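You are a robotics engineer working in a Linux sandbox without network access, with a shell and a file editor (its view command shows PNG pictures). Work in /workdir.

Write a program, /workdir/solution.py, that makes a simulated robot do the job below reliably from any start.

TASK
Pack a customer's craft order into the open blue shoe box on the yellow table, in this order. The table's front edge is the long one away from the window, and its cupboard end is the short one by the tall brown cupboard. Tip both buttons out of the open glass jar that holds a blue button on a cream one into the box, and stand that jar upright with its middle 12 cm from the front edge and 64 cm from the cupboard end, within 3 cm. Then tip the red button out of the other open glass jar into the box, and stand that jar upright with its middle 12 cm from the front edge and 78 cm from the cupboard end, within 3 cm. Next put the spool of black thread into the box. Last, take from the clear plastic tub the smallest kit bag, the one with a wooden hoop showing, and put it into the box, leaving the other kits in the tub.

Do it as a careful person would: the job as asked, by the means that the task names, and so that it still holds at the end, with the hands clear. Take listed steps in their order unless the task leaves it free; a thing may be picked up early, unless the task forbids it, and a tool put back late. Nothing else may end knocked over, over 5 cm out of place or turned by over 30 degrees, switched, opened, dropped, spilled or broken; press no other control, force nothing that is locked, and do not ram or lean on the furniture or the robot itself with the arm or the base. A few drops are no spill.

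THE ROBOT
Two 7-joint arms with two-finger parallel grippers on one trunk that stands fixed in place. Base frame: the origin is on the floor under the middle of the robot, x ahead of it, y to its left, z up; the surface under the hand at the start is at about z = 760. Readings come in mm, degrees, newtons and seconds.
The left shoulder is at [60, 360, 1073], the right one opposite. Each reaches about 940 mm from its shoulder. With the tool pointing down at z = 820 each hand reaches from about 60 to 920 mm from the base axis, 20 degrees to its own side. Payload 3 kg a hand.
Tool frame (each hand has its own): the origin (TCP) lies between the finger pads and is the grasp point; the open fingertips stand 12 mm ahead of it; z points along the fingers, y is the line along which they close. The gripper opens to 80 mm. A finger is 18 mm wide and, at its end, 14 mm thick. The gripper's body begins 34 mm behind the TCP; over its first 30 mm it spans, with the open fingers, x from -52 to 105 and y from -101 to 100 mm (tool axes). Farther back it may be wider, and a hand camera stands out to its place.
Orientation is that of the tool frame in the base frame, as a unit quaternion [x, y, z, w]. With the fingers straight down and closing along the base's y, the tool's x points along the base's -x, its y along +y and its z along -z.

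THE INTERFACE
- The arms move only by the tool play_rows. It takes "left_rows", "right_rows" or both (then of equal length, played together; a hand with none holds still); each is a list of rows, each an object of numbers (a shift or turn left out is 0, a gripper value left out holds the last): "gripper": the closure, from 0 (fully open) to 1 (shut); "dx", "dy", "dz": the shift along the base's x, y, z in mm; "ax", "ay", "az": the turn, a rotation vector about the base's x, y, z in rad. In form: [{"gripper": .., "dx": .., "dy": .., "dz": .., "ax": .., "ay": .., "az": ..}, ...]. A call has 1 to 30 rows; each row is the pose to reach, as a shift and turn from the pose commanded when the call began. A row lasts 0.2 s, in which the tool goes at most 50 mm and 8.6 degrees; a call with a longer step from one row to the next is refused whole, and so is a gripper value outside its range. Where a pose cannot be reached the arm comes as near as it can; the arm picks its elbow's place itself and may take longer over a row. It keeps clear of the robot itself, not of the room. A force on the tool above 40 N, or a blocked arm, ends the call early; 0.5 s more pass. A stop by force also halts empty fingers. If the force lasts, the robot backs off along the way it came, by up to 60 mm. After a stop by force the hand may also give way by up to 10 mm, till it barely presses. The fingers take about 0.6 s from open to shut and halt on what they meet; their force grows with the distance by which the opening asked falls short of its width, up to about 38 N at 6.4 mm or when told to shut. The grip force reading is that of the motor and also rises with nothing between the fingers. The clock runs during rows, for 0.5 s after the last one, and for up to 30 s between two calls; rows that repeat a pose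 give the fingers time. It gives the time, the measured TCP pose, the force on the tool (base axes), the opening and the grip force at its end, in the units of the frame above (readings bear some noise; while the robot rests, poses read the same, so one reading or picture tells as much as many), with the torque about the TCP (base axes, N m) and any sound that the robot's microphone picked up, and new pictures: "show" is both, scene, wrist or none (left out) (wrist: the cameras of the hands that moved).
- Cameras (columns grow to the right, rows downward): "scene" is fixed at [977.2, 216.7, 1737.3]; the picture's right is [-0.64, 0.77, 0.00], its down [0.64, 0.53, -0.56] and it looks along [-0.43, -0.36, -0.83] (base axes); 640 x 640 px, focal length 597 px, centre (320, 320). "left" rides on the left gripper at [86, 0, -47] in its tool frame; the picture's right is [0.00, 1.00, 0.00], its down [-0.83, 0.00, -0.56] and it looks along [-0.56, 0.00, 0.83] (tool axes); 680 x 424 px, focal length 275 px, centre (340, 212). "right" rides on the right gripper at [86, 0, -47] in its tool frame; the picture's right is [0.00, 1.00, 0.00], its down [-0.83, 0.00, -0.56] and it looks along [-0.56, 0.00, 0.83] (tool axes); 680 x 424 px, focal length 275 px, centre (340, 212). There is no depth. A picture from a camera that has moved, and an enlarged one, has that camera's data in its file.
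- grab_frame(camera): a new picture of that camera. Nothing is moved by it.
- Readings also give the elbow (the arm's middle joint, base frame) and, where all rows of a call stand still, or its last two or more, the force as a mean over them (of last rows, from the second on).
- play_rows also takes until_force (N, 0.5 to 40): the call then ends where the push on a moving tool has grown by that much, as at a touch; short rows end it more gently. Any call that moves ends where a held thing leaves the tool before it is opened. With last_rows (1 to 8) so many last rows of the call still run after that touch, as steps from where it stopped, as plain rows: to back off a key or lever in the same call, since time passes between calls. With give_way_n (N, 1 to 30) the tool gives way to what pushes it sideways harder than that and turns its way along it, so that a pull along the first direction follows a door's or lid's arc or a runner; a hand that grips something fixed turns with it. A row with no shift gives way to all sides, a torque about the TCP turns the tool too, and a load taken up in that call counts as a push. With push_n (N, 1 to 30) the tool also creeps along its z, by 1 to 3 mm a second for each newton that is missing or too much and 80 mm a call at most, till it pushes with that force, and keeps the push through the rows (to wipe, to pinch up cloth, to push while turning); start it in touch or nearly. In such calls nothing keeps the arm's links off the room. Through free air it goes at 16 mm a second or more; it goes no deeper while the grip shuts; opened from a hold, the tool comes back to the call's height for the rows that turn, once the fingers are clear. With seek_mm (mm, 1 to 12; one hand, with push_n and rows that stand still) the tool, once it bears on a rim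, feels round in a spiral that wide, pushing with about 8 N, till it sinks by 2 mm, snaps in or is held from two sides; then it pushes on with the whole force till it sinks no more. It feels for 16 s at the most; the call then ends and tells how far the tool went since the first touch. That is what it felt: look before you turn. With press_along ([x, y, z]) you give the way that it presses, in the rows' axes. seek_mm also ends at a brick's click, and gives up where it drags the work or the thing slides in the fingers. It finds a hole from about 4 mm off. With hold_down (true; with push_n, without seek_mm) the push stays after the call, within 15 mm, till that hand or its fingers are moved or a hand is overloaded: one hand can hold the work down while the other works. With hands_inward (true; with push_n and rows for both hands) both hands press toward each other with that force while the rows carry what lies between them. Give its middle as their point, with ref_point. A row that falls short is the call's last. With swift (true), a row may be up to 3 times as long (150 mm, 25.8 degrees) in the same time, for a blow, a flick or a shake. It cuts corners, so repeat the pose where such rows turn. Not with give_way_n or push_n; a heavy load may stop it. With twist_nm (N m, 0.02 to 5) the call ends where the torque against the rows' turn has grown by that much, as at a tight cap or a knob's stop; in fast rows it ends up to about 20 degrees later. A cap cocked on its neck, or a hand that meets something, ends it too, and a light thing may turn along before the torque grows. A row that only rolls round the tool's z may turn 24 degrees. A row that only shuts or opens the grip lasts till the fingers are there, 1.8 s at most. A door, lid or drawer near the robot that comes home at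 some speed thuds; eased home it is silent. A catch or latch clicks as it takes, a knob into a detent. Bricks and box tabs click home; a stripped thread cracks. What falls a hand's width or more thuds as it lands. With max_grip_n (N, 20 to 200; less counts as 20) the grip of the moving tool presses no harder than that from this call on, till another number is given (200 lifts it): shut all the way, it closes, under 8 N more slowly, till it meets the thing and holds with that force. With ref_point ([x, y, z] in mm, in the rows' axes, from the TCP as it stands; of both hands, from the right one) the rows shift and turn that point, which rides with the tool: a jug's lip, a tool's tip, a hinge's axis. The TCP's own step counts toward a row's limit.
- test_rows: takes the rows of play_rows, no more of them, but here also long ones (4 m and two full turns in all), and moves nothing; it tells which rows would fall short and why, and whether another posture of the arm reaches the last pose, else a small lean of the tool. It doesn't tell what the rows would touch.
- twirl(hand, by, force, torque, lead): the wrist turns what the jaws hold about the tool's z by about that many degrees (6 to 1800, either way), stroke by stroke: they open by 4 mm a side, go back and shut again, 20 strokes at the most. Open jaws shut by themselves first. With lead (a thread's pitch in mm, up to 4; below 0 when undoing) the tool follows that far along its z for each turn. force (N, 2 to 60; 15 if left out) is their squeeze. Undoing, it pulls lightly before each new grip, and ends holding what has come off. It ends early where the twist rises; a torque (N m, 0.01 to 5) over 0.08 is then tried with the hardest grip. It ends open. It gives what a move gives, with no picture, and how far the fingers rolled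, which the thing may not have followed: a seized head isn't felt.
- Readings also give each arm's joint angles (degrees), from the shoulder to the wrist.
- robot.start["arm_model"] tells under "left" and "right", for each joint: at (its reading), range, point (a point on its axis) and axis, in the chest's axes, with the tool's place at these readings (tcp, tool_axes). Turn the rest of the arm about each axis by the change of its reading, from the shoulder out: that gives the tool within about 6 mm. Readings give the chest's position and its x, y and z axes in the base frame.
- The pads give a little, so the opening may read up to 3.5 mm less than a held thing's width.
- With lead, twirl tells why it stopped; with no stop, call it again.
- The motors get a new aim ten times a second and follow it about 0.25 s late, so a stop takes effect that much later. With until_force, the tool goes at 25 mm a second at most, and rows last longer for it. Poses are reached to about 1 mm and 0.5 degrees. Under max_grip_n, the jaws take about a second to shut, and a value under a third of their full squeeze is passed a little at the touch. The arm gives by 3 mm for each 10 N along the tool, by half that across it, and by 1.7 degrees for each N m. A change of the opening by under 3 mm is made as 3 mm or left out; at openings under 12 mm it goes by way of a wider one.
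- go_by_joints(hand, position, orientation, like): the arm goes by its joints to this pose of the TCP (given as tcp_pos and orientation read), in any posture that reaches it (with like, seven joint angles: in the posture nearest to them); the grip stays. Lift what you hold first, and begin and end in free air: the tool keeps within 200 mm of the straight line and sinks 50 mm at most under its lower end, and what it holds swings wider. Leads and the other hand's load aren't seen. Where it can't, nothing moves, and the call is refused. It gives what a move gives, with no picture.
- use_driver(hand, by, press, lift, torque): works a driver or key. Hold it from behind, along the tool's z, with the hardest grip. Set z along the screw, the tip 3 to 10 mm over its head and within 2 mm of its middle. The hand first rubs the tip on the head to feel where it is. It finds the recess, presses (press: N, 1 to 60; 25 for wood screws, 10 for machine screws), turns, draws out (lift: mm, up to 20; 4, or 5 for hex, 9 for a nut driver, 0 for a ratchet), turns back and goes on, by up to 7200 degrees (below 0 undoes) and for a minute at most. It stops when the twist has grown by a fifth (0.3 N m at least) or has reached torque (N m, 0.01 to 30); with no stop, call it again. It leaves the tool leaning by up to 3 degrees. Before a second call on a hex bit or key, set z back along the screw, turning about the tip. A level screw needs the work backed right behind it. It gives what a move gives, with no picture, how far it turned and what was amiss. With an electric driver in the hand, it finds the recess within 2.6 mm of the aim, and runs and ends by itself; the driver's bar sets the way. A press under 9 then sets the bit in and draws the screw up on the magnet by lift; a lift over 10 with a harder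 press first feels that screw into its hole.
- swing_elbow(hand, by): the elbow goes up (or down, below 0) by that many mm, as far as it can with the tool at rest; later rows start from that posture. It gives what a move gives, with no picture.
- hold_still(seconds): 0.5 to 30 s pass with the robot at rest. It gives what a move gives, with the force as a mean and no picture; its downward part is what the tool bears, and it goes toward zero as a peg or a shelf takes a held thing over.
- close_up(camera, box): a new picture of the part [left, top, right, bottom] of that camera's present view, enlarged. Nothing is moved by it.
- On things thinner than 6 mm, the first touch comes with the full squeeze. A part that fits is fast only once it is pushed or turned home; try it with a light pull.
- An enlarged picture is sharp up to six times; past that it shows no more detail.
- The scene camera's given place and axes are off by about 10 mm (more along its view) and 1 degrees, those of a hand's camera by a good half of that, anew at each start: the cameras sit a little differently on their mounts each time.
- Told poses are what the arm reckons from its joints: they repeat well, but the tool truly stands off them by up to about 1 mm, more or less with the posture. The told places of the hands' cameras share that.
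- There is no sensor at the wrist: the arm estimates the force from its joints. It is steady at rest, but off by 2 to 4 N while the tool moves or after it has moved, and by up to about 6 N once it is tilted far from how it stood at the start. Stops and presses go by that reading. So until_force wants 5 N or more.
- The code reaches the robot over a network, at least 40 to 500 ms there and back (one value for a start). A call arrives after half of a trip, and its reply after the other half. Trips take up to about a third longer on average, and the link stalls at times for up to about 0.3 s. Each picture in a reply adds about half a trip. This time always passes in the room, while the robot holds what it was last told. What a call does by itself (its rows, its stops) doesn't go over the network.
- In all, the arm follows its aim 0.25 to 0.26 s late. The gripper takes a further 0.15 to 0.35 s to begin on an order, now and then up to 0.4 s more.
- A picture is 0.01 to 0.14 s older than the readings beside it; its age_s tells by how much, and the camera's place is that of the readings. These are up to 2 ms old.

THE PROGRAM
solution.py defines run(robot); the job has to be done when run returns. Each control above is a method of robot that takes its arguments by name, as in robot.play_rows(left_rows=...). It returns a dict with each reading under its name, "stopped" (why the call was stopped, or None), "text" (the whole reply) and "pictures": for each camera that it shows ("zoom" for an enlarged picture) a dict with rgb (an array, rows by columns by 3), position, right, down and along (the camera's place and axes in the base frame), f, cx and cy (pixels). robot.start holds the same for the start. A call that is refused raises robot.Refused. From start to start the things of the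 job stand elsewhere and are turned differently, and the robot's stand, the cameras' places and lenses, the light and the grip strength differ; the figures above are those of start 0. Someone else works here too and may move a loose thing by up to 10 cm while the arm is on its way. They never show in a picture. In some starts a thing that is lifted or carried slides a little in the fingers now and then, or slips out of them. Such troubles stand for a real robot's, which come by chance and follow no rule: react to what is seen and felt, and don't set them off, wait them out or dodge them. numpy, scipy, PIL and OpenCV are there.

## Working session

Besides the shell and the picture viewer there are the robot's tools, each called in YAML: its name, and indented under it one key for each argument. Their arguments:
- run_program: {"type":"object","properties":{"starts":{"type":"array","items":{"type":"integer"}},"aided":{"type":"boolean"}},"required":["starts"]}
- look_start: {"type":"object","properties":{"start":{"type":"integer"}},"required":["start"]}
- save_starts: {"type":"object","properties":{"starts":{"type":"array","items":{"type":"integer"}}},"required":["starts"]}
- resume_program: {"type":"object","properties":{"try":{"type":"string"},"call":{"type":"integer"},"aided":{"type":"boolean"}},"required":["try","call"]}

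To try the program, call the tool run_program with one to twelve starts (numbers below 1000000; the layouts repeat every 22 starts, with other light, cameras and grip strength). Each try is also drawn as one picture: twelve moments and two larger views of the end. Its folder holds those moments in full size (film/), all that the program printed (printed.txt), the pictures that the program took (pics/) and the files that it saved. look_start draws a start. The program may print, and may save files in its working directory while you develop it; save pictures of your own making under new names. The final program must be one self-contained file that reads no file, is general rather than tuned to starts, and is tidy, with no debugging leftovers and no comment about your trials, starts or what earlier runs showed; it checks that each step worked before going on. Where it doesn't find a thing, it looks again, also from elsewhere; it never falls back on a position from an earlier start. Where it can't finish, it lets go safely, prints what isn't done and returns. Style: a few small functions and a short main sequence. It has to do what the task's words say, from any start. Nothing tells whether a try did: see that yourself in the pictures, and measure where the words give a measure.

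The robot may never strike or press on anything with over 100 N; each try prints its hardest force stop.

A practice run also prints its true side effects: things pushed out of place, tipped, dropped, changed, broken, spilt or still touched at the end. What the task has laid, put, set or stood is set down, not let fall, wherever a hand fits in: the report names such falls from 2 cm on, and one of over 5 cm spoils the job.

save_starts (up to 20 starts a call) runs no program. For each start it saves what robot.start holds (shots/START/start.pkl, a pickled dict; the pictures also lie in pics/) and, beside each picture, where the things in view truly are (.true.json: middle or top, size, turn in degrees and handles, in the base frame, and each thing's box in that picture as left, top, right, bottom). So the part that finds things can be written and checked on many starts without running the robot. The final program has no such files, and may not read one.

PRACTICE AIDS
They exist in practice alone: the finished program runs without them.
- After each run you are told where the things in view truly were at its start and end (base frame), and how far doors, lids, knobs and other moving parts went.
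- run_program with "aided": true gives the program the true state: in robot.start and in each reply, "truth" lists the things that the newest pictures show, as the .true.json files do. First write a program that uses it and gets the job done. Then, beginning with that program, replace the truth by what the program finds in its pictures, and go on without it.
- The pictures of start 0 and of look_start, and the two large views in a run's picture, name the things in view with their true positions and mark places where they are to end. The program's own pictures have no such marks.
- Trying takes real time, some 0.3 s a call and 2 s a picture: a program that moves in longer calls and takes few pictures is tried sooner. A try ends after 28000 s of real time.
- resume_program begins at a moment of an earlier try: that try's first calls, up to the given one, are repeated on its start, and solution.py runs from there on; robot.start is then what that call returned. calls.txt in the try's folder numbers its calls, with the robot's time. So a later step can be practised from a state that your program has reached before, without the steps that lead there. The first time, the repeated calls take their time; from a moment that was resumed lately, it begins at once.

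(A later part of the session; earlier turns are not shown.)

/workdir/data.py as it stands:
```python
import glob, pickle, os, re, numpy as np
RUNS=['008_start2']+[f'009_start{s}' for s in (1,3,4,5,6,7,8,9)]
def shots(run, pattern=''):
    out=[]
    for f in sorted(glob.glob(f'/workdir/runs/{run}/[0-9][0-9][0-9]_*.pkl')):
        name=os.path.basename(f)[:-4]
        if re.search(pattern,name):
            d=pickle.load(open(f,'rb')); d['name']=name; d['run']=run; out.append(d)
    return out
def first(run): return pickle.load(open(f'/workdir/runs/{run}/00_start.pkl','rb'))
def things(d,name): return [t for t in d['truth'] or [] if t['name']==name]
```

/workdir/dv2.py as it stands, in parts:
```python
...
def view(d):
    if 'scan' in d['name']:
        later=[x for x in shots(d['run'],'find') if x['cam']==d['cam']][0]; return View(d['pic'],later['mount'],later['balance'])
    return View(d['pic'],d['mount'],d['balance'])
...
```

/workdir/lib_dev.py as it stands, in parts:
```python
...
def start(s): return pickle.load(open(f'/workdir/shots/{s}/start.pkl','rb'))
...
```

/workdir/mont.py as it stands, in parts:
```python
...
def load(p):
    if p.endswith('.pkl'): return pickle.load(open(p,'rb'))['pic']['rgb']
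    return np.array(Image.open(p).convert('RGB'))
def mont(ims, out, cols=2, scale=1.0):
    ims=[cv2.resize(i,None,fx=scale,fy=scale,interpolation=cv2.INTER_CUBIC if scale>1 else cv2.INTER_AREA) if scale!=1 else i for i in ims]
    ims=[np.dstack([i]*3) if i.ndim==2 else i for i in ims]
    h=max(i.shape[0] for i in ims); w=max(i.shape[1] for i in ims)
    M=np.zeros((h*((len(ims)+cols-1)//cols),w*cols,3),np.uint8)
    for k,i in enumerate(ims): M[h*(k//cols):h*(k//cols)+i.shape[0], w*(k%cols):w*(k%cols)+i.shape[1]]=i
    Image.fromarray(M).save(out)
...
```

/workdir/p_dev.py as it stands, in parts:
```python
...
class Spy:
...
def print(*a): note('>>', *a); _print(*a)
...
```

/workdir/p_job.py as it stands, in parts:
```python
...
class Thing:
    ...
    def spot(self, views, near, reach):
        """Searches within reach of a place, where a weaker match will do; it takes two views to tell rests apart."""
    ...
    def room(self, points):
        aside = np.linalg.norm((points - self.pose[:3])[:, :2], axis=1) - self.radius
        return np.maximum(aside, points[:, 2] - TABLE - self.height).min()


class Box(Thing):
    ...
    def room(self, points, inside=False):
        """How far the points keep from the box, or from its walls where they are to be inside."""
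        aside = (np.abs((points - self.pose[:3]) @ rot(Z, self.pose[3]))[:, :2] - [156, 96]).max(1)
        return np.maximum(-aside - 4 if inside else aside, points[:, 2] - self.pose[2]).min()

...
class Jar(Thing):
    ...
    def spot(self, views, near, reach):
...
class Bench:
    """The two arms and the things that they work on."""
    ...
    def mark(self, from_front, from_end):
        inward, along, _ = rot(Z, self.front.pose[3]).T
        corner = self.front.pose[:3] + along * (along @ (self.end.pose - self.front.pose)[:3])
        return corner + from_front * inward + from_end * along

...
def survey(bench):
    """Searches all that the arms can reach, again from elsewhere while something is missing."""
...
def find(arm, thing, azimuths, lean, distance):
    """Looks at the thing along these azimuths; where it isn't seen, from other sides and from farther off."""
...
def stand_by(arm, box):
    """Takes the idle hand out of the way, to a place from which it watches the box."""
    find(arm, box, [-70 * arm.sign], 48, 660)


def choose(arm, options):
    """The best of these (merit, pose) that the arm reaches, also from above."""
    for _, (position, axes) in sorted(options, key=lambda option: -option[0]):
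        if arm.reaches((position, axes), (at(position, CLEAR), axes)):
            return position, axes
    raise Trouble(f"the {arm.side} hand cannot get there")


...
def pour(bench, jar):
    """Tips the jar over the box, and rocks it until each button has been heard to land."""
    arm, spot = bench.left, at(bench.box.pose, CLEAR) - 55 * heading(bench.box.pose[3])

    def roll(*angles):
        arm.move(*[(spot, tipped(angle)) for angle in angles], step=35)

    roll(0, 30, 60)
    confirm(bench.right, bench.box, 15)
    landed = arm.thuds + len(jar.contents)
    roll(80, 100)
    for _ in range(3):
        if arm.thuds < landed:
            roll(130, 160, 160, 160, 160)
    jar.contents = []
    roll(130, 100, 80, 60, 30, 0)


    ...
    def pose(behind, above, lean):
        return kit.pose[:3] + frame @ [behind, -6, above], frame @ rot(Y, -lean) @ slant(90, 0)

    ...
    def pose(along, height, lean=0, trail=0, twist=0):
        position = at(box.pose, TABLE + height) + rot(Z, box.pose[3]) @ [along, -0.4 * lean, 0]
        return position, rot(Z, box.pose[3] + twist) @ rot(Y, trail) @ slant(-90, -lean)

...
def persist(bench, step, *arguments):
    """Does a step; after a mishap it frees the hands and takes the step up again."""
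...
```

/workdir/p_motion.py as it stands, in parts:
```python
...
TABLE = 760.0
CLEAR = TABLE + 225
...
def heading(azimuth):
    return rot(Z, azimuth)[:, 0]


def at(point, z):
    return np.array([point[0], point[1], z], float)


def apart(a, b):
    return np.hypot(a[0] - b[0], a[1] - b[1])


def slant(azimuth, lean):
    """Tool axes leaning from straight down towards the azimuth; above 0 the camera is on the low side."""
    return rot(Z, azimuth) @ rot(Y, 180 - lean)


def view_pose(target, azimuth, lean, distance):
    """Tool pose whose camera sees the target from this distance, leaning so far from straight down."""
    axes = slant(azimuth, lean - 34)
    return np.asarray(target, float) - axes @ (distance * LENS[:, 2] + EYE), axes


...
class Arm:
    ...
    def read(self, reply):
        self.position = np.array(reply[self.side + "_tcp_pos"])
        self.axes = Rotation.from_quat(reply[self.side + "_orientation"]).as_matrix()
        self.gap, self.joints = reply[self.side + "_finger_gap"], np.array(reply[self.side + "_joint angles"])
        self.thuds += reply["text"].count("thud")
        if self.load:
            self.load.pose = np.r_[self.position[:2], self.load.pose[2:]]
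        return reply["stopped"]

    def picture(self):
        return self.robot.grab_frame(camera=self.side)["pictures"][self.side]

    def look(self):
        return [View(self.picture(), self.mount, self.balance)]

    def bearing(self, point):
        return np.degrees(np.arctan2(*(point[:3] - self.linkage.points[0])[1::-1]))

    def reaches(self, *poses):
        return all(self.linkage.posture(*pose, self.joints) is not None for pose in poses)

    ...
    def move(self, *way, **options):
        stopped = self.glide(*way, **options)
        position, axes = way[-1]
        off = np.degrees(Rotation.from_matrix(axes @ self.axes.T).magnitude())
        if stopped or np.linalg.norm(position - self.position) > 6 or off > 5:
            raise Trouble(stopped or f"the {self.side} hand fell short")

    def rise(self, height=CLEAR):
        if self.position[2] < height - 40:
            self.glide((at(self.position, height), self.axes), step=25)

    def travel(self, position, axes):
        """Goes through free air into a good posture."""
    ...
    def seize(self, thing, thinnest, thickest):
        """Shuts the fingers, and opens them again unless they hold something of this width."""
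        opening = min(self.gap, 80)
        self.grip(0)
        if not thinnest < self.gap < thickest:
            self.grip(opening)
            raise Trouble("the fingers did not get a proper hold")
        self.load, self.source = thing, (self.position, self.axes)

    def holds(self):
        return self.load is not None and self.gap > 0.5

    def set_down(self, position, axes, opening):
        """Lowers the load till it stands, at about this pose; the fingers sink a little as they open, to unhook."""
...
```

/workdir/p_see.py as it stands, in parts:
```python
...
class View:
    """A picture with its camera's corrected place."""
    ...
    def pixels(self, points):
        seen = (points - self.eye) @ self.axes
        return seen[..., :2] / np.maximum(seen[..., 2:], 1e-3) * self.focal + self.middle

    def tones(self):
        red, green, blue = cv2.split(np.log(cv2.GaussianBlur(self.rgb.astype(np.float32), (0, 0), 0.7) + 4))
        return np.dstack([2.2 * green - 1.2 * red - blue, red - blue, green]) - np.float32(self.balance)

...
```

View /workdir/runs/034_start27/film.png

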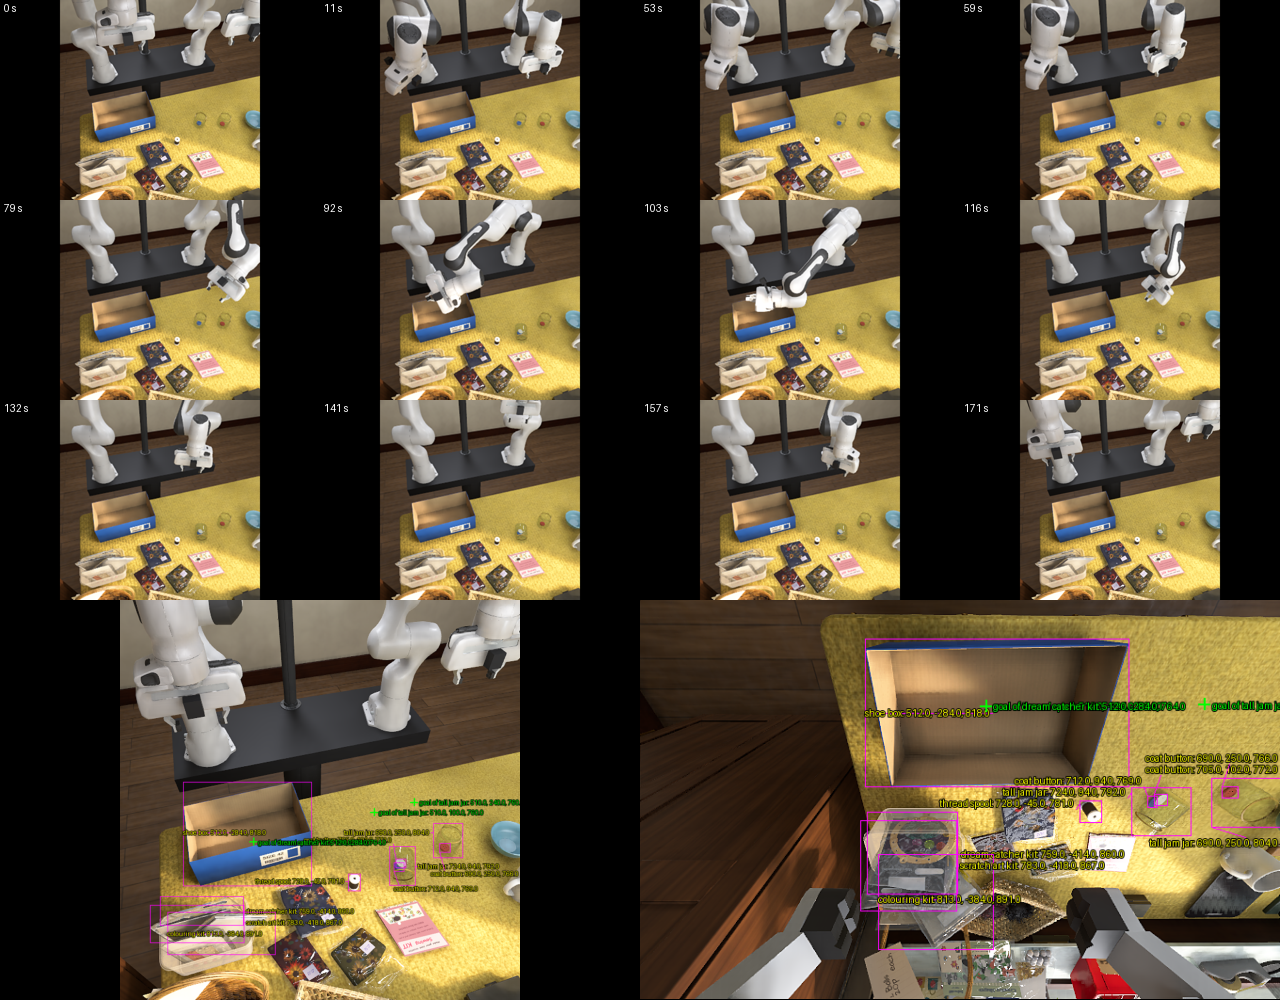

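```bash
cd /workdir; cat dv2.py; cat e13.py; cat runs/034_start27/log.txt | cut -c1-200 | sed -n 100,150p | grep look
```

```text
from data import *
exec(open('/workdir/p_motion.py').read()+open('/workdir/p_see.py').read()+open('/workdir/p_job.py').read())
import time
from mont import mont
def runs(prefix): return sorted(os.path.basename(r) for r in glob.glob(f'/workdir/runs/{prefix}_*'))
def view(d):
    if 'scan' in d['name']:
        later=[x for x in shots(d['run'],'find') if x['cam']==d['cam']][0]; return View(d['pic'],later['mount'],later['balance'])
    return View(d['pic'],d['mount'],d['balance'])
def near(d,name,p):
    T=[np.array(t['centre']) for t in things(d,name)]
    return min(T,key=lambda c:apart(c,p)) if T else np.full(3,np.nan)
def draw(v,model,pose):
    im=v.rgb.copy(); R=Rotation.from_euler('ZY',pose[3:],degrees=True).as_matrix()
    for cue,w,P in model[:1]:
        for u in v.pixels(P@R.T+pose[:3]):
            if abs(u).max()<2000: cv2.circle(im,tuple(int(x) for x in u.round()),1,(0,255,0),-1)
    return im
def run(robot):
    bench = Bench(robot); survey(bench); spool = bench.spool
    try:
        arm = min(bench.arms, key=lambda arm: apart(arm.linkage.points[0], spool.pose))
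        stand_by(bench.other(arm), bench.box)
        for _ in range(3):
            try:
                find_spool(arm, spool); take_spool(bench, arm); break
            except Trouble as e: print(e); arm.rise()
        p, A = arm.source; l0 = -np.degrees(np.arcsin(A[2, 0])); rng = np.random.default_rng(int(abs(robot.start['left_tcp_pos'][0] * 10)))
        p = p + [0, 15, 0]
        opts = [(rng.random(), (p, slant(az, l0 + d))) for az in range(0, 360, 20) for d in (-50, 50) if -62 < l0 + d < 45 and bench.room((p, slant(az, l0 + d)), 70, spool) > 5]
        p, G = choose(arm, opts)
        arm.travel(at(p, CLEAR), G); arm.set_down(p, G, 70); arm.rise(); robot.hold_still(seconds=3)
        print('LYING')
        persist(bench, pack_spool)
    except Trouble as e: print('FAILED', e)
#72 take_jar-find look left
#74 take_jar-find look left
#76 take_jar-find look left
#78 take_jar-find look left
#80 take_jar-find look left
#82 stand_by-find look right
#84 take_jar-find look left
#86 take_jar-find look left
#88 take_jar-find look left
#90 take_jar-find look left
#92 take_jar-find look left
#94 stand_by-find look right
#96 take_jar-find look left
#98 take_jar-find look left
#100 take_jar-find look left
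#102 take_jar-find look left
```

```bash
cd /workdir; cat data.py mont.py; cat > t1.py <<'E'
from dv2 import *
S=shots('034_start27','')
ims=[]
for d in S:
    if int(d['name'][:3]) in (62,66,68,72,78,80):
        v=view(d); u=v.pixels(np.array([724,94,792.]));print(d['name'],u, [ (t['centre'],t.get('yaw'),t.get('tilt')) for t in things(d,'tall jam jar')])
        x,y=int(u[0]),int(u[1]); im=cv2.copyMakeBorder(v.rgb,100,100,100,100,cv2.BORDER_CONSTANT)[y+40:y+160,x+40:x+160]
        if im.shape[:2]==(120,120): ims.append(cv2.resize(im,(420,420),interpolation=cv2.INTER_CUBIC))
while len(ims)<6: ims.append(ims[0]*0)
cv2.imwrite('v/a.png',np.vstack([np.hstack(ims[:3]),np.hstack(ims[3:6])])[...,::-1])
E
python t1.py
```

```text
import glob, pickle, os, re, numpy as np
RUNS=['008_start2']+[f'009_start{s}' for s in (1,3,4,5,6,7,8,9)]
def shots(run, pattern=''):
    out=[]
    for f in sorted(glob.glob(f'/workdir/runs/{run}/[0-9][0-9][0-9]_*.pkl')):
        name=os.path.basename(f)[:-4]
        if re.search(pattern,name):
            d=pickle.load(open(f,'rb')); d['name']=name; d['run']=run; out.append(d)
    return out
def first(run): return pickle.load(open(f'/workdir/runs/{run}/00_start.pkl','rb'))
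def things(d,name): return [t for t in d['truth'] or [] if t['name']==name]
import sys, pickle, numpy as np, cv2
from PIL import Image
def load(p):
    if p.endswith('.pkl'): return pickle.load(open(p,'rb'))['pic']['rgb']
    return np.array(Image.open(p).convert('RGB'))
def mont(ims, out, cols=2, scale=1.0):
    ims=[cv2.resize(i,None,fx=scale,fy=scale,interpolation=cv2.INTER_CUBIC if scale>1 else cv2.INTER_AREA) if scale!=1 else i for i in ims]
    ims=[np.dstack([i]*3) if i.ndim==2 else i for i in ims]
    h=max(i.shape[0] for i in ims); w=max(i.shape[1] for i in ims)
    M=np.zeros((h*((len(ims)+cols-1)//cols),w*cols,3),np.uint8)
    for k,i in enumerate(ims): M[h*(k//cols):h*(k//cols)+i.shape[0], w*(k%cols):w*(k%cols)+i.shape[1]]=i
    Image.fromarray(M).save(out)
if __name__=='__main__':
    mont([load(p) for p in sys.argv[4:]], sys.argv[1], int(sys.argv[2]), float(sys.argv[3]))
062_stand_jar-find [462.07878418 221.93843167] [([724.0, 94.0, 792.0], -113.0, 91), ([690.0, 250.0, 804.0], -90.0, 0)]
066_stand_jar-find [373.06792545 262.24600567] [([724.0, 94.0, 792.0], -113.0, 91), ([690.0, 250.0, 804.0], -90.0, 0)]
068_stand_jar-find [395.59141551 295.23150344] [([724.0, 94.0, 792.0], -113.0, 91), ([690.0, 250.0, 804.0], -90.0, 0)]
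072_take_jar-find [456.01205096 270.48223514] [([724.0, 94.0, 792.0], -113.0, 91), ([690.0, 250.0, 804.0], -90.0, 0)]
078_take_jar-find [374.55557166 262.27142834] [([724.0, 94.0, 792.0], -113.0, 91), ([690.0, 250.0, 804.0], -90.0, 0)]
080_take_jar-find [396.2056513  295.17407252] [([724.0, 94.0, 792.0], -113.0, 91), ([690.0, 250.0, 804.0], -90.0, 0)]
```

View /workdir/v/a.png

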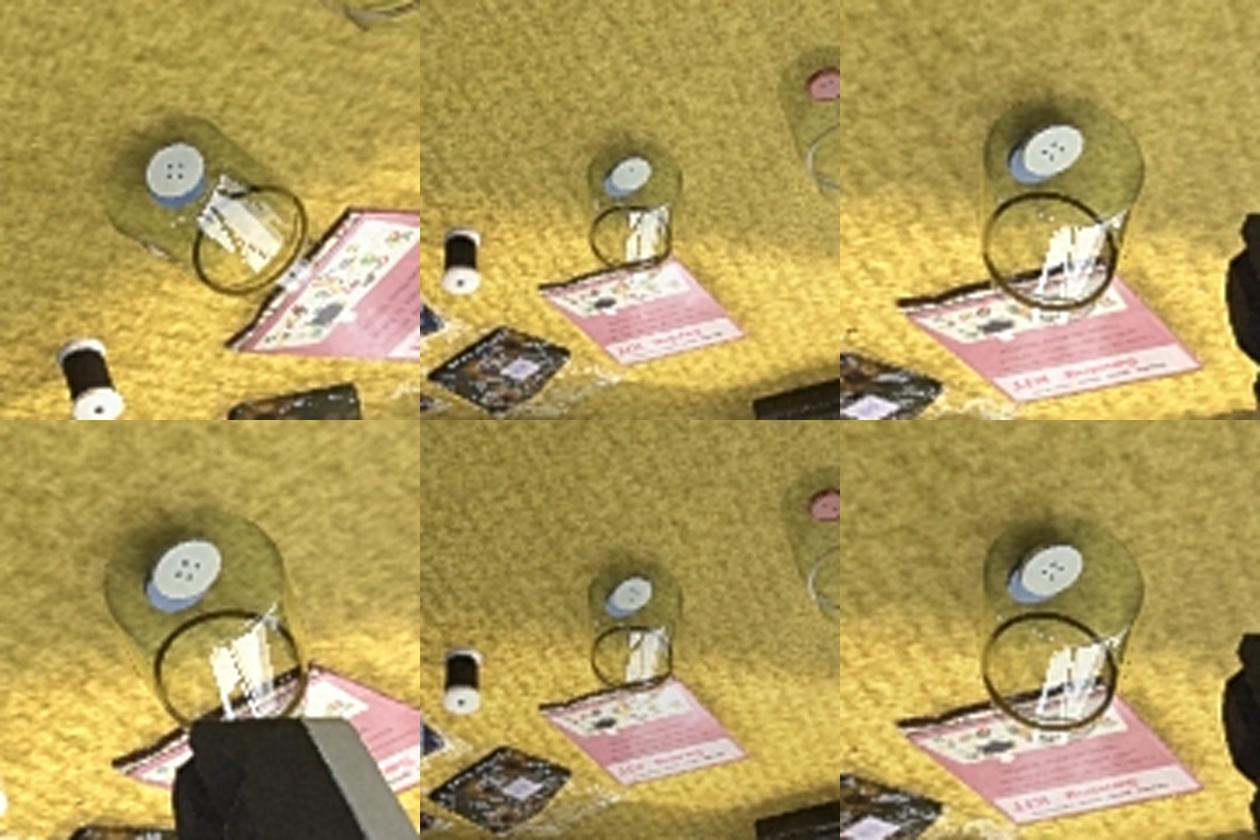

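```bash
cd /workdir; for r in runs/030_* runs/034_*; do echo -n "$r: "; grep -E "pour play" $r/log.txt | awk '{n=gsub(/thud/,"thud"); printf "%d ", n}'; echo; done; grep -h "heard" runs/034_*/log.txt | sed 's/.*heard/heard/' | sort | uniq -c; grep -h heard runs/034_*/log.txt runs/030_*/log.txt | awk '{print $2}' | sort | uniq -c; python - <<'E'
import pickle
s=pickle.load(open('/workdir/runs/034_start27/00_start.pkl','rb'))
print(s['arm_model']['left']['range']); print([k for k in s]); 
for t in s['truth']: print(t['name'], t.get('centre') or t.get('top'), t.get('size'))
E
```

```text
runs/030_start0: 0 0 2 0 0 0 1 0 
runs/030_start10: 0 0 2 0 0 0 1 0 
runs/030_start11: 0 0 2 0 0 0 1 0 
runs/030_start17: 0 0 2 0 0 0 1 0 
runs/030_start19: 0 0 2 0 0 0 1 0 
runs/030_start3: 0 0 2 0 0 0 1 0 
runs/030_start4: 0 0 2 0 0 0 1 0 
runs/030_start7: 0 0 2 0 0 0 1 0 
runs/034_start22: 0 0 2 0 0 0 1 0 
runs/034_start26: 0 0 2 0 0 0 1 0 
runs/034_start27: 0 0 0 0 0 0 
runs/034_start29: 0 0 2 0 0 0 1 0 
runs/034_start45: 0 0 2 0 0 0 1 0 
runs/034_start46: 0 0 2 0 0 0 1 0 
runs/034_start50: 0 0 2 0 0 0 1 0 
runs/034_start52: 0 0 2 0 0 0 1 0 
runs/034_start53: 0 0 2 0 0 0 1 0 
runs/034_start56: 0 0 2 0 0 0 1 0 
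runs/034_start58: 0 0 1 0 0 0 0 0 1 0 
runs/034_start62: 0 0 2 0 0 0 1 0 
     13 heard: thud
     10 heard: thud, thud
     38 empty_jar-pour
      1 empty_jar-take_jar
[[-164.0, 164.0], [-99.0, 99.0], [-164.0, 164.0], [6.0, 174.0], [-164.0, 164.0], [-33.0, 179.0], [-209.0, 119.0]]
['stopped', 'text', 'time_s', 'left_tcp_pos', 'left_orientation', 'left_contact_force', 'left_torque', 'left_finger_gap', 'left_grip_force', 'left_joint angles', 'left_elbow', 'right_tcp_pos', 'right_orientation', 'right_contact_force', 'right_torque', 'right_finger_gap', 'right_grip_force', 'right_joint angles', 'right_elbow', 'chest position', 'chest axes', 'truth', 'pictures', 'arm_model']
tall jam jar [650.0, 120.0, 804.0] [66.0, 66.0, 88.0]
shoe box [512.0, -284.0, 818.0] [311.0, 191.0, 116.0]
coat button [650.0, 120.0, 771.0] [28.0, 28.0, 5.0]
yellow table [550.0, 320.0, 760.0] [1560.0, 280.0]
tall jam jar [690.0, 250.0, 804.0] [66.0, 66.0, 88.0]
coat button [690.0, 250.0, 766.0] [28.0, 28.0, 5.0]
thread spool [728.0, -45.0, 781.0] [28.0, 28.0, 43.0]
stock shoe box [512.0, -284.0, 764.0] [304.0, 184.0]
dream catcher kit [759.0, -414.0, 860.0] [162.0, 24.0, 193.0]
```

```bash
cd /workdir; sed -n '/Done: finding/,/Done: emptying and standing the first/p' runs/034_start58/log.txt | cut -c1-190
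```

```text
>> Done: finding the things
#17 stand_by-find go_b r t=47.0 p=[395,-453,1292] Fz=1.0 gap=80.0/0.0 q=[3,-38,-17,121,2,93,-80] 
#18 stand_by-find look right
    SPOT the box [531,-82,876,89,0] s=0.86 err=[1,-2] dyaw=-0.7
#19 take_jar-find go_b l t=49.9 p=[590,260,996] Fz=0.9 gap=80.0/0.0 q=[4,2,6,128,2,45,-24] 
#20 take_jar-find look left
    SPOT the blue button [649,221,772,0,0] s=1.87 err=[-1,1]
    SPOT the first jar [650,221,832,0,0] s=1.36 err=[0,1]
#21 empty_jar-take_jar go_b l t=53.4 p=[634,278,985] Fz=1.1 gap=80.0/0.1 q=[-10,11,7,124,64,54,-122] 
#22 empty_jar-take_jar play l t=55.2 p=[637,267,881] Fz=1.8 gap=80.0/0.0 q=[-9,23,9,122,71,47,-133] 
#23 take_jar-confirm look left
    SPOT the blue button [648,225,772,0,0] s=1.98 err=[-2,5]
#24 empty_jar-take_jar play l t=56.6 p=[650,222,843] Fz=1.1 gap=80.0/0.1 q=[-6,30,11,118,75,42,-135] 
#25 take_jar-confirm look left
    SPOT the blue button [648,221,772,0,0] s=1.93 err=[-2,1]
#26 take_jar-seize play l t=58.5 p=[650,222,843] Fz=0.9 gap=55.2/29.8 q=[-6,30,11,118,75,42,-135] 
#27 empty_jar-take_jar play l t=60.0 p=[649,222,985] Fz=-0.6 gap=55.2/29.9 q=[-6,13,10,121,66,49,-118] 
#28 empty_jar-pour play l t=64.6 p=[531,-136,986] Fz=0.3 gap=55.2/29.9 q=[13,26,26,110,82,47,-69] 
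#29 pour-confirm look right jar[505,-151,962]t52 button[490,-159,930]t52 button[486,-159,928]t52
    SPOT the box [532,-83,876,90,0] s=0.78 err=[2,-3] dyaw=-0.4
#30 empty_jar-pour play l t=67.1 p=[530,-137,985] Fz=1.1 gap=55.2/29.6 q=[3,38,31,109,100,70,-49] 
#31 empty_jar-pour play l t=69.9 p=[530,-137,984] Fz=-0.2 gap=55.2/30.1 q=[1,40,34,109,98,70,9]  heard: thud
#32 empty_jar-pour play l t=72.7 p=[531,-137,985] Fz=1.0 gap=55.2/30.1 q=[2,39,33,109,99,71,8] 
#33 empty_jar-pour play l t=75.4 p=[531,-136,985] Fz=1.5 gap=53.6/25.3 q=[1,40,33,108,99,71,9] 
#34 empty_jar-pour play l t=81.0 p=[530,-137,985] Fz=-0.3 gap=53.6/24.4 q=[18,24,24,109,61,38,-107] 
#35 empty_jar-stand_jar play l t=83.6 p=[502,200,985] Fz=-0.8 gap=53.6/24.6 q=[-3,-8,12,148,77,47,-125] 
#36 stand_jar-set_down play l t=85.2 p=[503,200,877] Fz=-1.2 gap=53.6/24.6 q=[-2,8,12,145,90,42,-145] 
#37 stand_jar-set_down play l t=87.4 p=[503,199,848] Fz=0.1 gap=53.6/25.1 q=[-2,13,12,143,93,41,-149] stopped in row 8 (left hand): the force on the tool changed by as much as was asked; the
#38 stand_jar-set_down play l t=88.7 p=[504,199,846] Fz=0.9 gap=80.0/0.0 q=[-2,13,12,143,93,41,-150] 
#39 empty_jar-stand_jar play l t=90.1 p=[491,244,885] Fz=0.9 gap=80.0/0.0 q=[-5,4,9,148,84,46,-144] 
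#40 find-rise play l t=91.5 p=[491,244,984] Fz=0.2 gap=80.0/0.0 q=[-5,-11,8,150,72,51,-127] 
#41 stand_jar-find go_b l t=94.2 p=[457,253,995] Fz=-1.6 gap=80.0/0.2 q=[-4,-20,19,151,13,44,-45] 
#42 stand_jar-find look left jar[505,188,804] button[553,-122,766] button[589,-97,778]t90
    SPOT the first jar [505,189,832,0,0] s=1.25 err=[0,1]
    SPOT the blue button [522,178,772,0,0] s=0.12 err=[-168,-172]
    SPOT the cream button [525,176,766,0,0] s=0.12 err=[-165,-174]
>> Done: emptying and standing the first jar
```

```bash
cd /workdir; cat > t2.py <<'E'
from dv2 import *
_cue=View.cue
def cue(self,name):
    if name not in self.cues and name in('line','shade'):
        light=self.tones()[...,2]
        if name=='line': self.cues[name]=np.tanh(4*np.abs(light-cv2.GaussianBlur(light,(0,0),3)))
        else: self.cues[name]=np.tanh(-4*(light-cv2.GaussianBlur(light,(0,0),40)))
    return _cue(self,name)
View.cue=cue
S={int(d['name'][:3]):d for d in shots('034_start27','find')}
ims=[]
for k in (62,68):
    v=view(S[k]); ims+= [v.rgb,np.uint8(v.cue('line')*255),np.uint8(127+127*v.cue('shade')),np.uint8(127+127*v.cue('gold'))]
ims=[i[110:400,250:600] for i in ims]
mont(ims,'v/a.png',4,1)
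E
python t2.py
```

```text
(no output)
```

View /workdir/v/a.png

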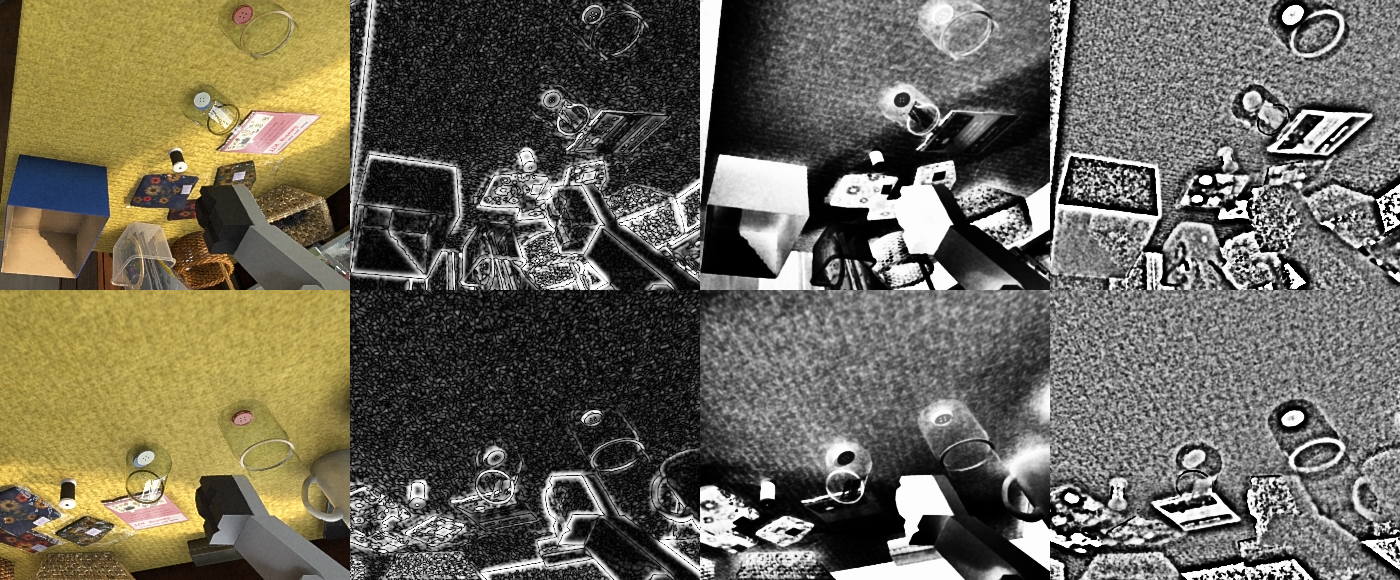

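```bash
cd /workdir; cp p_job.py p_job_034.py; cp p_see.py p_see_034.py; cp p_motion.py p_motion_034.py
python - <<'E'
s=open('p_motion.py').read()
s=s.replace('''        if self.load:
            self.load.pose = np.r_[self.position[:2], self.load.pose[2:]]
        return reply["stopped"]
''','''        if self.load:
            self.load.pose = np.r_[self.position[:2], self.load.pose[2:]]
        if self.gap < 0.5 or "left the tool" in (reply["stopped"] or ""):
            self.load = None
        return reply["stopped"]
''')
s=s.replace('''        self.load, self.source = thing, (self.position, self.axes)

    def holds(self):
        return self.load is not None and self.gap > 0.5
''','''        self.load, self.source, self.thuds = thing, (self.position, self.axes), 0

    def holds(self):
        return self.load is not None
''')
open('p_motion.py','w').write(s)
s=open('p_job.py').read()
s=s.replace('''    landed = arm.thuds + len(jar.contents)
    roll(80, 100)
    for _ in range(3):
        if arm.thuds < landed:
''','''    roll(80, 100)
    for _ in range(3):
        if not arm.thuds:
''').replace("rocks it until each button has been heard to land","rocks it until something has been heard to land")
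open('p_job.py','w').write(s)
E
grep -n "left the tool" -B3 -A6 runs/022_start15/log.txt | cut -c1-200
cat > e14.py <<'E'
def run(robot):
    bench = Bench(robot); survey(bench); arm = bench.left
    rng = np.random.default_rng(int(abs(robot.start['left_tcp_pos'][0] * 10)))
    jar = bench.jars[0]; goal = bench.mark(120, 640)
    try:
        for k in range(3):
            if k == 0: persist(bench, take_jar, jar)
            else:
                persist(bench, take_jar, jar)
                if k == 2: stand_by(bench.right, bench.box); pour(bench, jar)
            turn = rng.uniform(0, 360)
            place = bench.mark(*[(240, 640), (150, 700), (190, 640)][k]) + 30 * heading(turn)
            G = slant(turn, -10)
            arm.travel(at(place, CLEAR), G); arm.set_down(at(place, TABLE + 70), G, 80); arm.rise(); robot.hold_still(seconds=2)
            b = arm.bearing(place)
            for az, d in ((25, 260), (-20, 260), (0, 390), (-45, 390)):
                if arm.reaches(pose := view_pose(at(place, TABLE + 40), b + az, 38, d)):
                    arm.travel(*pose); lying_look(arm)
            t = min([t for t in Spy.truth if t['name'] == 'tall jam jar'], key=lambda t: apart(t['centre'], place))
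            print('LYING', round(turn), t['centre'], t['yaw'], t.get('tilt'))
            neck = at(t['centre'], TABLE + 35) + 35 * heading(turn)
            position, axes = choose(arm, [(lean, pose) for lean in (20, 10, 0, -10) if bench.room(pose := (neck, slant(turn + 180, lean)), 80, jar) > 0])
            print('lean', np.degrees(np.arcsin(axes[2, 0])).round())
            arm.travel(at(position, CLEAR), axes); arm.move((position, axes), step=15); arm.seize(jar, 48, 66)
            G = slant(105, -70)
            arm.travel(at(goal, CLEAR), G); held_look(bench.right); arm.set_down(at(goal, TABLE + 82), G, 80)
            arm.move((arm.position - 60 * G[:, 2], G), step=20)
            jar.contents = []
            views = find(arm, jar, [-50], 38, 260)
            jar.contents = [button for button in jar.buttons if button.spot(views, jar.pose, 20)]
    except Trouble as e: print('FAILED', e)
def lying_look(arm): arm.look()
def held_look(arm): arm.look()
E
cat p_motion.py p_see.py p_job.py e14.py p_dev.py > solution.py
```

```text
37-#24 run-take_kit play r t=64.4 p=[731,-307,986] Fz=-0.5 gap=50.0/0.0 q=[4,18,0,114,-5,25,-79] 
38-#25 run-take_kit play r t=68.2 p=[738,-308,920] Fz=0.3 gap=50.0/0.1 q=[4,25,0,114,-6,17,-79] 
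39-#26 seize2-shot look left kit[736,-309,859]
40:#27 seize2-seize play r t=69.9 p=[738,-308,919] Fz=-1.1 gap=2.2/0.1 q=[4,26,0,114,-6,17,-79] stopped in row 1 (right hand): the held thing left the tool; the commanded pose is now the measured 
41-#28 seize2-shot look left kit[745,-306,861]
42-#29 run-take_kit play r t=72.5 p=[750,-308,1085] Fz=-1.3 gap=1.5/39.7 q=[1,25,3,80,-1,73,-83] 
43-#30 run-shot look left kit[745,-309,1027]
44-#31 stand_by-find go_b l t=75.7 p=[396,293,1292] Fz=0.9 gap=79.9/0.0 q=[-2,-40,3,125,15,90,-68] 
45-#32 stand_by-find look left kit[746,-300,1028]
46-    SPOT the box [531,-80,876,90,0] s=0.87 err=[1,0] dyaw=0.4
```

run_program:
  starts: [0,1,2,3,5,6]
  aided: true

```text
start 0: the program ran to its end; ended at 88 s after 43 calls; force stops 0; side effects: none; picture: runs/035_start0/film.png
truly, at the start (base frame, mm): tall jam jar middle [650.0, 120.0, 804.0], turned -90.0 degrees; shoe box middle [542.0, -140.0, 818.0], turned 83.0 degrees; coat button middle [650.0, 120.0, 771.0], turned -90.0 degrees; yellow table top [550.0, 320.0, 760.0], turned -90.0 degrees; tall jam jar middle [690.0, 250.0, 804.0], turned -90.0 degrees; coat button middle [690.0, 250.0, 766.0], turned -90.0 degrees; thread spool middle [771.0, 38.0, 781.0], turned -11.0 degrees; stock shoe box top [542.0, -140.0, 764.0], turned 83.0 degrees; dream catcher kit middle [759.0, -414.0, 860.0], turned -90.0 degrees
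truly, at the end (base frame, mm): tall jam jar middle [594.0, 82.0, 804.0], turned 17.0 degrees; shoe box middle [542.0, -140.0, 818.0], turned 83.0 degrees; coat button middle [606.0, 89.0, 771.0], turned 15.0 degrees; coat button middle [601.0, 86.0, 766.0], turned 15.0 degrees; yellow table top [550.0, 320.0, 760.0], turned -90.0 degrees; tall jam jar middle [690.0, 250.0, 804.0], turned -90.0 degrees; coat button middle [690.0, 250.0, 766.0], turned -90.0 degrees; thread spool middle [771.0, 38.0, 781.0], turned -11.0 degrees; stock shoe box top [542.0, -140.0, 764.0], turned 83.0 degrees; dream catcher kit middle [759.0, -414.0, 860.0], turned -90.0 degrees; pink sewing kit middle [877.0, 54.0, 764.0], turned -90.0 degrees; navy fabric pack middle [763.0, -168.0, 773.0], turned -85.0 degrees; olive fabric pack middle [915.0, -84.0, 766.0], turned -68.0 degrees; weighing bowl middle [735.0, 430.0, 783.0], turned -90.0 degrees; scratch art kit middle [783.0, -418.0, 867.0], turned -91.0 degrees; bead mug middle [870.0, 360.0, 807.0], turned -90.0 degrees
LYING 25 [603.0, 86.0, 804.0] 11.0 0
lean -20.0
FAILED the fingers did not get a proper hold

start 1: the program ran to its end; ended at 94 s after 43 calls; force stops 0; side effects: none; picture: runs/035_start1/film.png
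truly, at the start (base frame, mm): tall jam jar middle [600.0, 170.0, 804.0], turned -90.0 degrees; shoe box middle [480.0, -130.0, 818.0], turned -90.0 degrees; coat button middle [600.0, 170.0, 771.0], turned -90.0 degrees; yellow table top [500.0, 370.0, 760.0], turned -90.0 degrees; tall jam jar middle [640.0, 300.0, 804.0], turned -90.0 degrees; coat button middle [640.0, 300.0, 766.0], turned -90.0 degrees; thread spool middle [703.0, 111.0, 781.0], turned 113.0 degrees; stock shoe box top [480.0, -130.0, 764.0], turned -90.0 degrees; dream catcher kit middle [709.0, -364.0, 860.0], turned -90.0 degrees
truly, at the end (base frame, mm): tall jam jar middle [558.0, 180.0, 804.0], turned -88.0 degrees; shoe box middle [480.0, -130.0, 818.0], turned -90.0 degrees; coat button middle [548.0, 187.0, 769.0], turned -88.0 degrees; coat button middle [563.0, 166.0, 766.0], turned -86.0 degrees; yellow table top [500.0, 370.0, 760.0], turned -90.0 degrees; tall jam jar middle [640.0, 300.0, 804.0], turned -90.0 degrees; coat button middle [640.0, 300.0, 766.0], turned -90.0 degrees; thread spool middle [703.0, 111.0, 781.0], turned 113.0 degrees; stock shoe box top [480.0, -130.0, 764.0], turned -90.0 degrees; dream catcher kit middle [709.0, -364.0, 860.0], turned -90.0 degrees; pink sewing kit middle [827.0, 104.0, 764.0], turned -90.0 degrees; navy fabric pack middle [713.0, -118.0, 773.0], turned -85.0 degrees; scratch art kit middle [734.0, -368.0, 867.0], turned -91.0 degrees; colouring kit middle [763.0, -334.0, 891.0], turned -91.0 degrees; olive fabric pack middle [865.0, -33.0, 766.0], turned -68.0 degrees; lolly stick kit middle [780.0, -370.0, 871.0], turned -89.0 degrees
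truly, parts that move: left stock cupboard door turns from 0 (shut) to 92 (open) degrees: 0 at the start, 0 to 0 on the way, 0 at the end
LYING 296 [564.0, 173.0, 804.0] -79.0 0
lean -20.0
FAILED the fingers did not get a proper hold

start 2: the program ran to its end; ended at 85 s after 39 calls; force stops 0; side effects: jar stock tipped; picture: runs/035_start2/film.png
truly, at the start (base frame, mm): tall jam jar middle [700.0, 170.0, 804.0], turned -90.0 degrees; shoe box middle [591.0, -74.0, 818.0], turned 86.0 degrees; coat button middle [700.0, 170.0, 771.0], turned -90.0 degrees; yellow table top [600.0, 370.0, 760.0], turned -90.0 degrees; tall jam jar middle [740.0, 300.0, 804.0], turned -90.0 degrees; coat button middle [740.0, 300.0, 766.0], turned -90.0 degrees; thread spool middle [797.0, 128.0, 781.0], turned -27.0 degrees; stock shoe box top [591.0, -74.0, 764.0], turned 86.0 degrees; dream catcher kit middle [809.0, -364.0, 860.0], turned -90.0 degrees
truly, at the end (base frame, mm): tall jam jar middle [696.0, 129.0, 792.0], turned -173.0 degrees; shoe box middle [591.0, -74.0, 818.0], turned 86.0 degrees; coat button middle [703.0, 130.0, 770.0], turned 120.0 degrees; coat button middle [698.0, 156.0, 770.0], turned 100.0 degrees; yellow table top [600.0, 370.0, 760.0], turned -90.0 degrees; tall jam jar middle [740.0, 300.0, 804.0], turned -90.0 degrees; coat button middle [740.0, 300.0, 766.0], turned -90.0 degrees; thread spool middle [797.0, 128.0, 781.0], turned -27.0 degrees; stock shoe box top [591.0, -74.0, 764.0], turned 86.0 degrees; dream catcher kit middle [809.0, -364.0, 860.0], turned -90.0 degrees; weighing bowl middle [785.0, 480.0, 783.0], turned -90.0 degrees; scratch art kit middle [833.0, -368.0, 867.0], turned -91.0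 degrees; colouring kit middle [863.0, -334.0, 891.0], turned -91.0 degrees; bead mug middle [920.0, 410.0, 807.0], turned -90.0 degrees; lolly stick kit middle [879.0, -370.0, 871.0], turned -89.0 degrees; clear plastic tub middle [833.0, -367.0, 809.0], turned -90.0 degrees
LYING 288 [696.0, 129.0, 792.0] -173.0 91
FAILED the left hand cannot get there

start 3: the program ran to its end; ended at 248 s after 128 calls; force stops 0; side effects: none; picture: runs/035_start3/film.png
truly, at the start (base frame, mm): tall jam jar middle [650.0, 120.0, 804.0], turned -90.0 degrees; shoe box middle [548.0, -211.0, 818.0], turned 90.0 degrees; coat button middle [650.0, 120.0, 771.0], turned -90.0 degrees; yellow table top [550.0, 320.0, 760.0], turned -90.0 degrees; tall jam jar middle [690.0, 250.0, 804.0], turned -90.0 degrees; coat button middle [690.0, 250.0, 766.0], turned -90.0 degrees; thread spool middle [712.0, 50.0, 781.0], turned 129.0 degrees; stock shoe box top [548.0, -211.0, 764.0], turned 90.0 degrees; dream catcher kit middle [759.0, -414.0, 860.0], turned -90.0 degrees
truly, at the end (base frame, mm): tall jam jar middle [514.0, 61.0, 804.0], turned -71.0 degrees; shoe box middle [548.0, -211.0, 818.0], turned 90.0 degrees; coat button middle [630.0, -290.0, 777.0], turned -76.0 degrees; coat button middle [587.0, -250.0, 766.0], turned -178.0 degrees; yellow table top [550.0, 320.0, 760.0], turned -90.0 degrees; tall jam jar middle [690.0, 250.0, 804.0], turned -90.0 degrees; coat button middle [690.0, 250.0, 766.0], turned -90.0 degrees; thread spool middle [712.0, 50.0, 781.0], turned 129.0 degrees; stock shoe box top [548.0, -211.0, 764.0], turned 90.0 degrees; dream catcher kit middle [759.0, -414.0, 860.0], turned -90.0 degrees; weighing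 bowl middle [735.0, 430.0, 783.0], turned -90.0 degrees
LYING 59 [634.0, 112.0, 792.0] -36.0 91
lean 10.0
LYING 272 [536.0, 130.0, 792.0] 177.0 91
lean -20.0
LYING 201 [557.0, 104.0, 793.0] -75.0 90
lean -20.0

start 5: the program ran to its end; ended at 280 s after 145 calls; force stops 0; side effects: none; picture: runs/035_start5/film.png
truly, at the start (base frame, mm): tall jam jar middle [650.0, 120.0, 804.0], turned -90.0 degrees; shoe box middle [512.0, -284.0, 818.0], turned 91.0 degrees; coat button middle [650.0, 120.0, 771.0], turned -90.0 degrees; coat button middle [650.0, 120.0, 766.0], turned -90.0 degrees; yellow table top [550.0, 320.0, 760.0], turned -90.0 degrees; tall jam jar middle [690.0, 250.0, 804.0], turned -90.0 degrees; coat button middle [690.0, 250.0, 766.0], turned -90.0 degrees; thread spool middle [728.0, -45.0, 781.0], turned -46.0 degrees; stock shoe box top [512.0, -284.0, 764.0], turned 91.0 degrees; dream catcher kit middle [759.0, -414.0, 860.0], turned -90.0 degrees; colouring kit middle [813.0, -384.0, 891.0], turned -91.0 degrees; scratch art kit middle [783.0, -418.0, 867.0], turned -91.0 degrees; handwritten price card middle [959.0, -453.0, 1021.0], turned -90.0 degrees; lolly stick kit middle [829.0, -420.0, 871.0], turned -89.0 degrees
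truly, at the end (base frame, mm): tall jam jar middle [514.0, 67.0, 804.0], turned -71.0 degrees; shoe box middle [512.0, -284.0, 818.0], turned 91.0 degrees; coat button middle [523.0, -298.0, 766.0], turned -140.0 degrees; coat button middle [559.0, -326.0, 766.0], turned -73.0 degrees; yellow table top [550.0, 320.0, 760.0], turned -90.0 degrees; tall jam jar middle [690.0, 250.0, 804.0], turned -90.0 degrees; coat button middle [690.0, 250.0, 766.0], turned -90.0 degrees; thread spool middle [728.0, -45.0, 781.0], turned -46.0 degrees; stock shoe box top [512.0, -284.0, 764.0], turned 91.0 degrees; dream catcher kit middle [759.0, -414.0, 860.0], turned -90.0 degrees; weighing bowl middle [735.0, 430.0, 783.0], turned -90.0 degrees
LYING 175 [600.0, 100.0, 792.0] 79.0 91
lean -20.0
LYING 281 [542.0, 127.0, 792.0] -173.0 91
lean -20.0
LYING 42 [592.0, 95.0, 793.0] 125.0 90
lean -10.0

start 6: the program ran to its end; ended at 80 s after 39 calls; force stops 0; side effects: jar stock tipped; picture: runs/035_start6/film.png
truly, at the start (base frame, mm): tall jam jar middle [650.0, 120.0, 804.0], turned -90.0 degrees; shoe box middle [513.0, -143.0, 818.0], turned 69.0 degrees; coat button middle [650.0, 120.0, 771.0], turned -90.0 degrees; yellow table top [550.0, 320.0, 760.0], turned -90.0 degrees; tall jam jar middle [690.0, 250.0, 804.0], turned -90.0 degrees; coat button middle [690.0, 250.0, 766.0], turned -90.0 degrees; thread spool middle [754.0, 86.0, 781.0], turned -135.0 degrees; stock shoe box top [513.0, -143.0, 764.0], turned 69.0 degrees; dream catcher kit middle [759.0, -414.0, 860.0], turned -90.0 degrees; colouring kit middle [813.0, -384.0, 891.0], turned -91.0 degrees
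truly, at the end (base frame, mm): tall jam jar middle [611.0, 64.0, 792.0], turned 156.0 degrees; shoe box middle [513.0, -143.0, 818.0], turned 69.0 degrees; coat button middle [610.0, 70.0, 769.0], turned 68.0 degrees; coat button middle [619.0, 88.0, 771.0], turned 61.0 degrees; tall jam jar middle [690.0, 250.0, 804.0], turned -90.0 degrees; coat button middle [690.0, 250.0, 766.0], turned -90.0 degrees; thread spool middle [754.0, 86.0, 781.0], turned -135.0 degrees; stock shoe box top [513.0, -143.0, 764.0], turned 69.0 degrees; dream catcher kit middle [759.0, -414.0, 860.0], turned -90.0 degrees; scratch art kit middle [783.0, -418.0, 867.0], turned -91.0 degrees; colouring kit middle [813.0, -384.0, 891.0], turned -91.0 degrees; lolly stick kit middle [829.0, -420.0, 871.0], turned -89.0 degrees; weighing bowl middle [735.0, 430.0, 783.0], turned -90.0 degrees; clear plastic tub middle [783.0, -417.0, 809.0], turned -90.0 degrees; bead mug middle [870.0, 360.0, 807.0], turned -90.0 degrees
LYING 251 [611.0, 64.0, 792.0] 156.0 91
FAILED the left hand cannot get there
```

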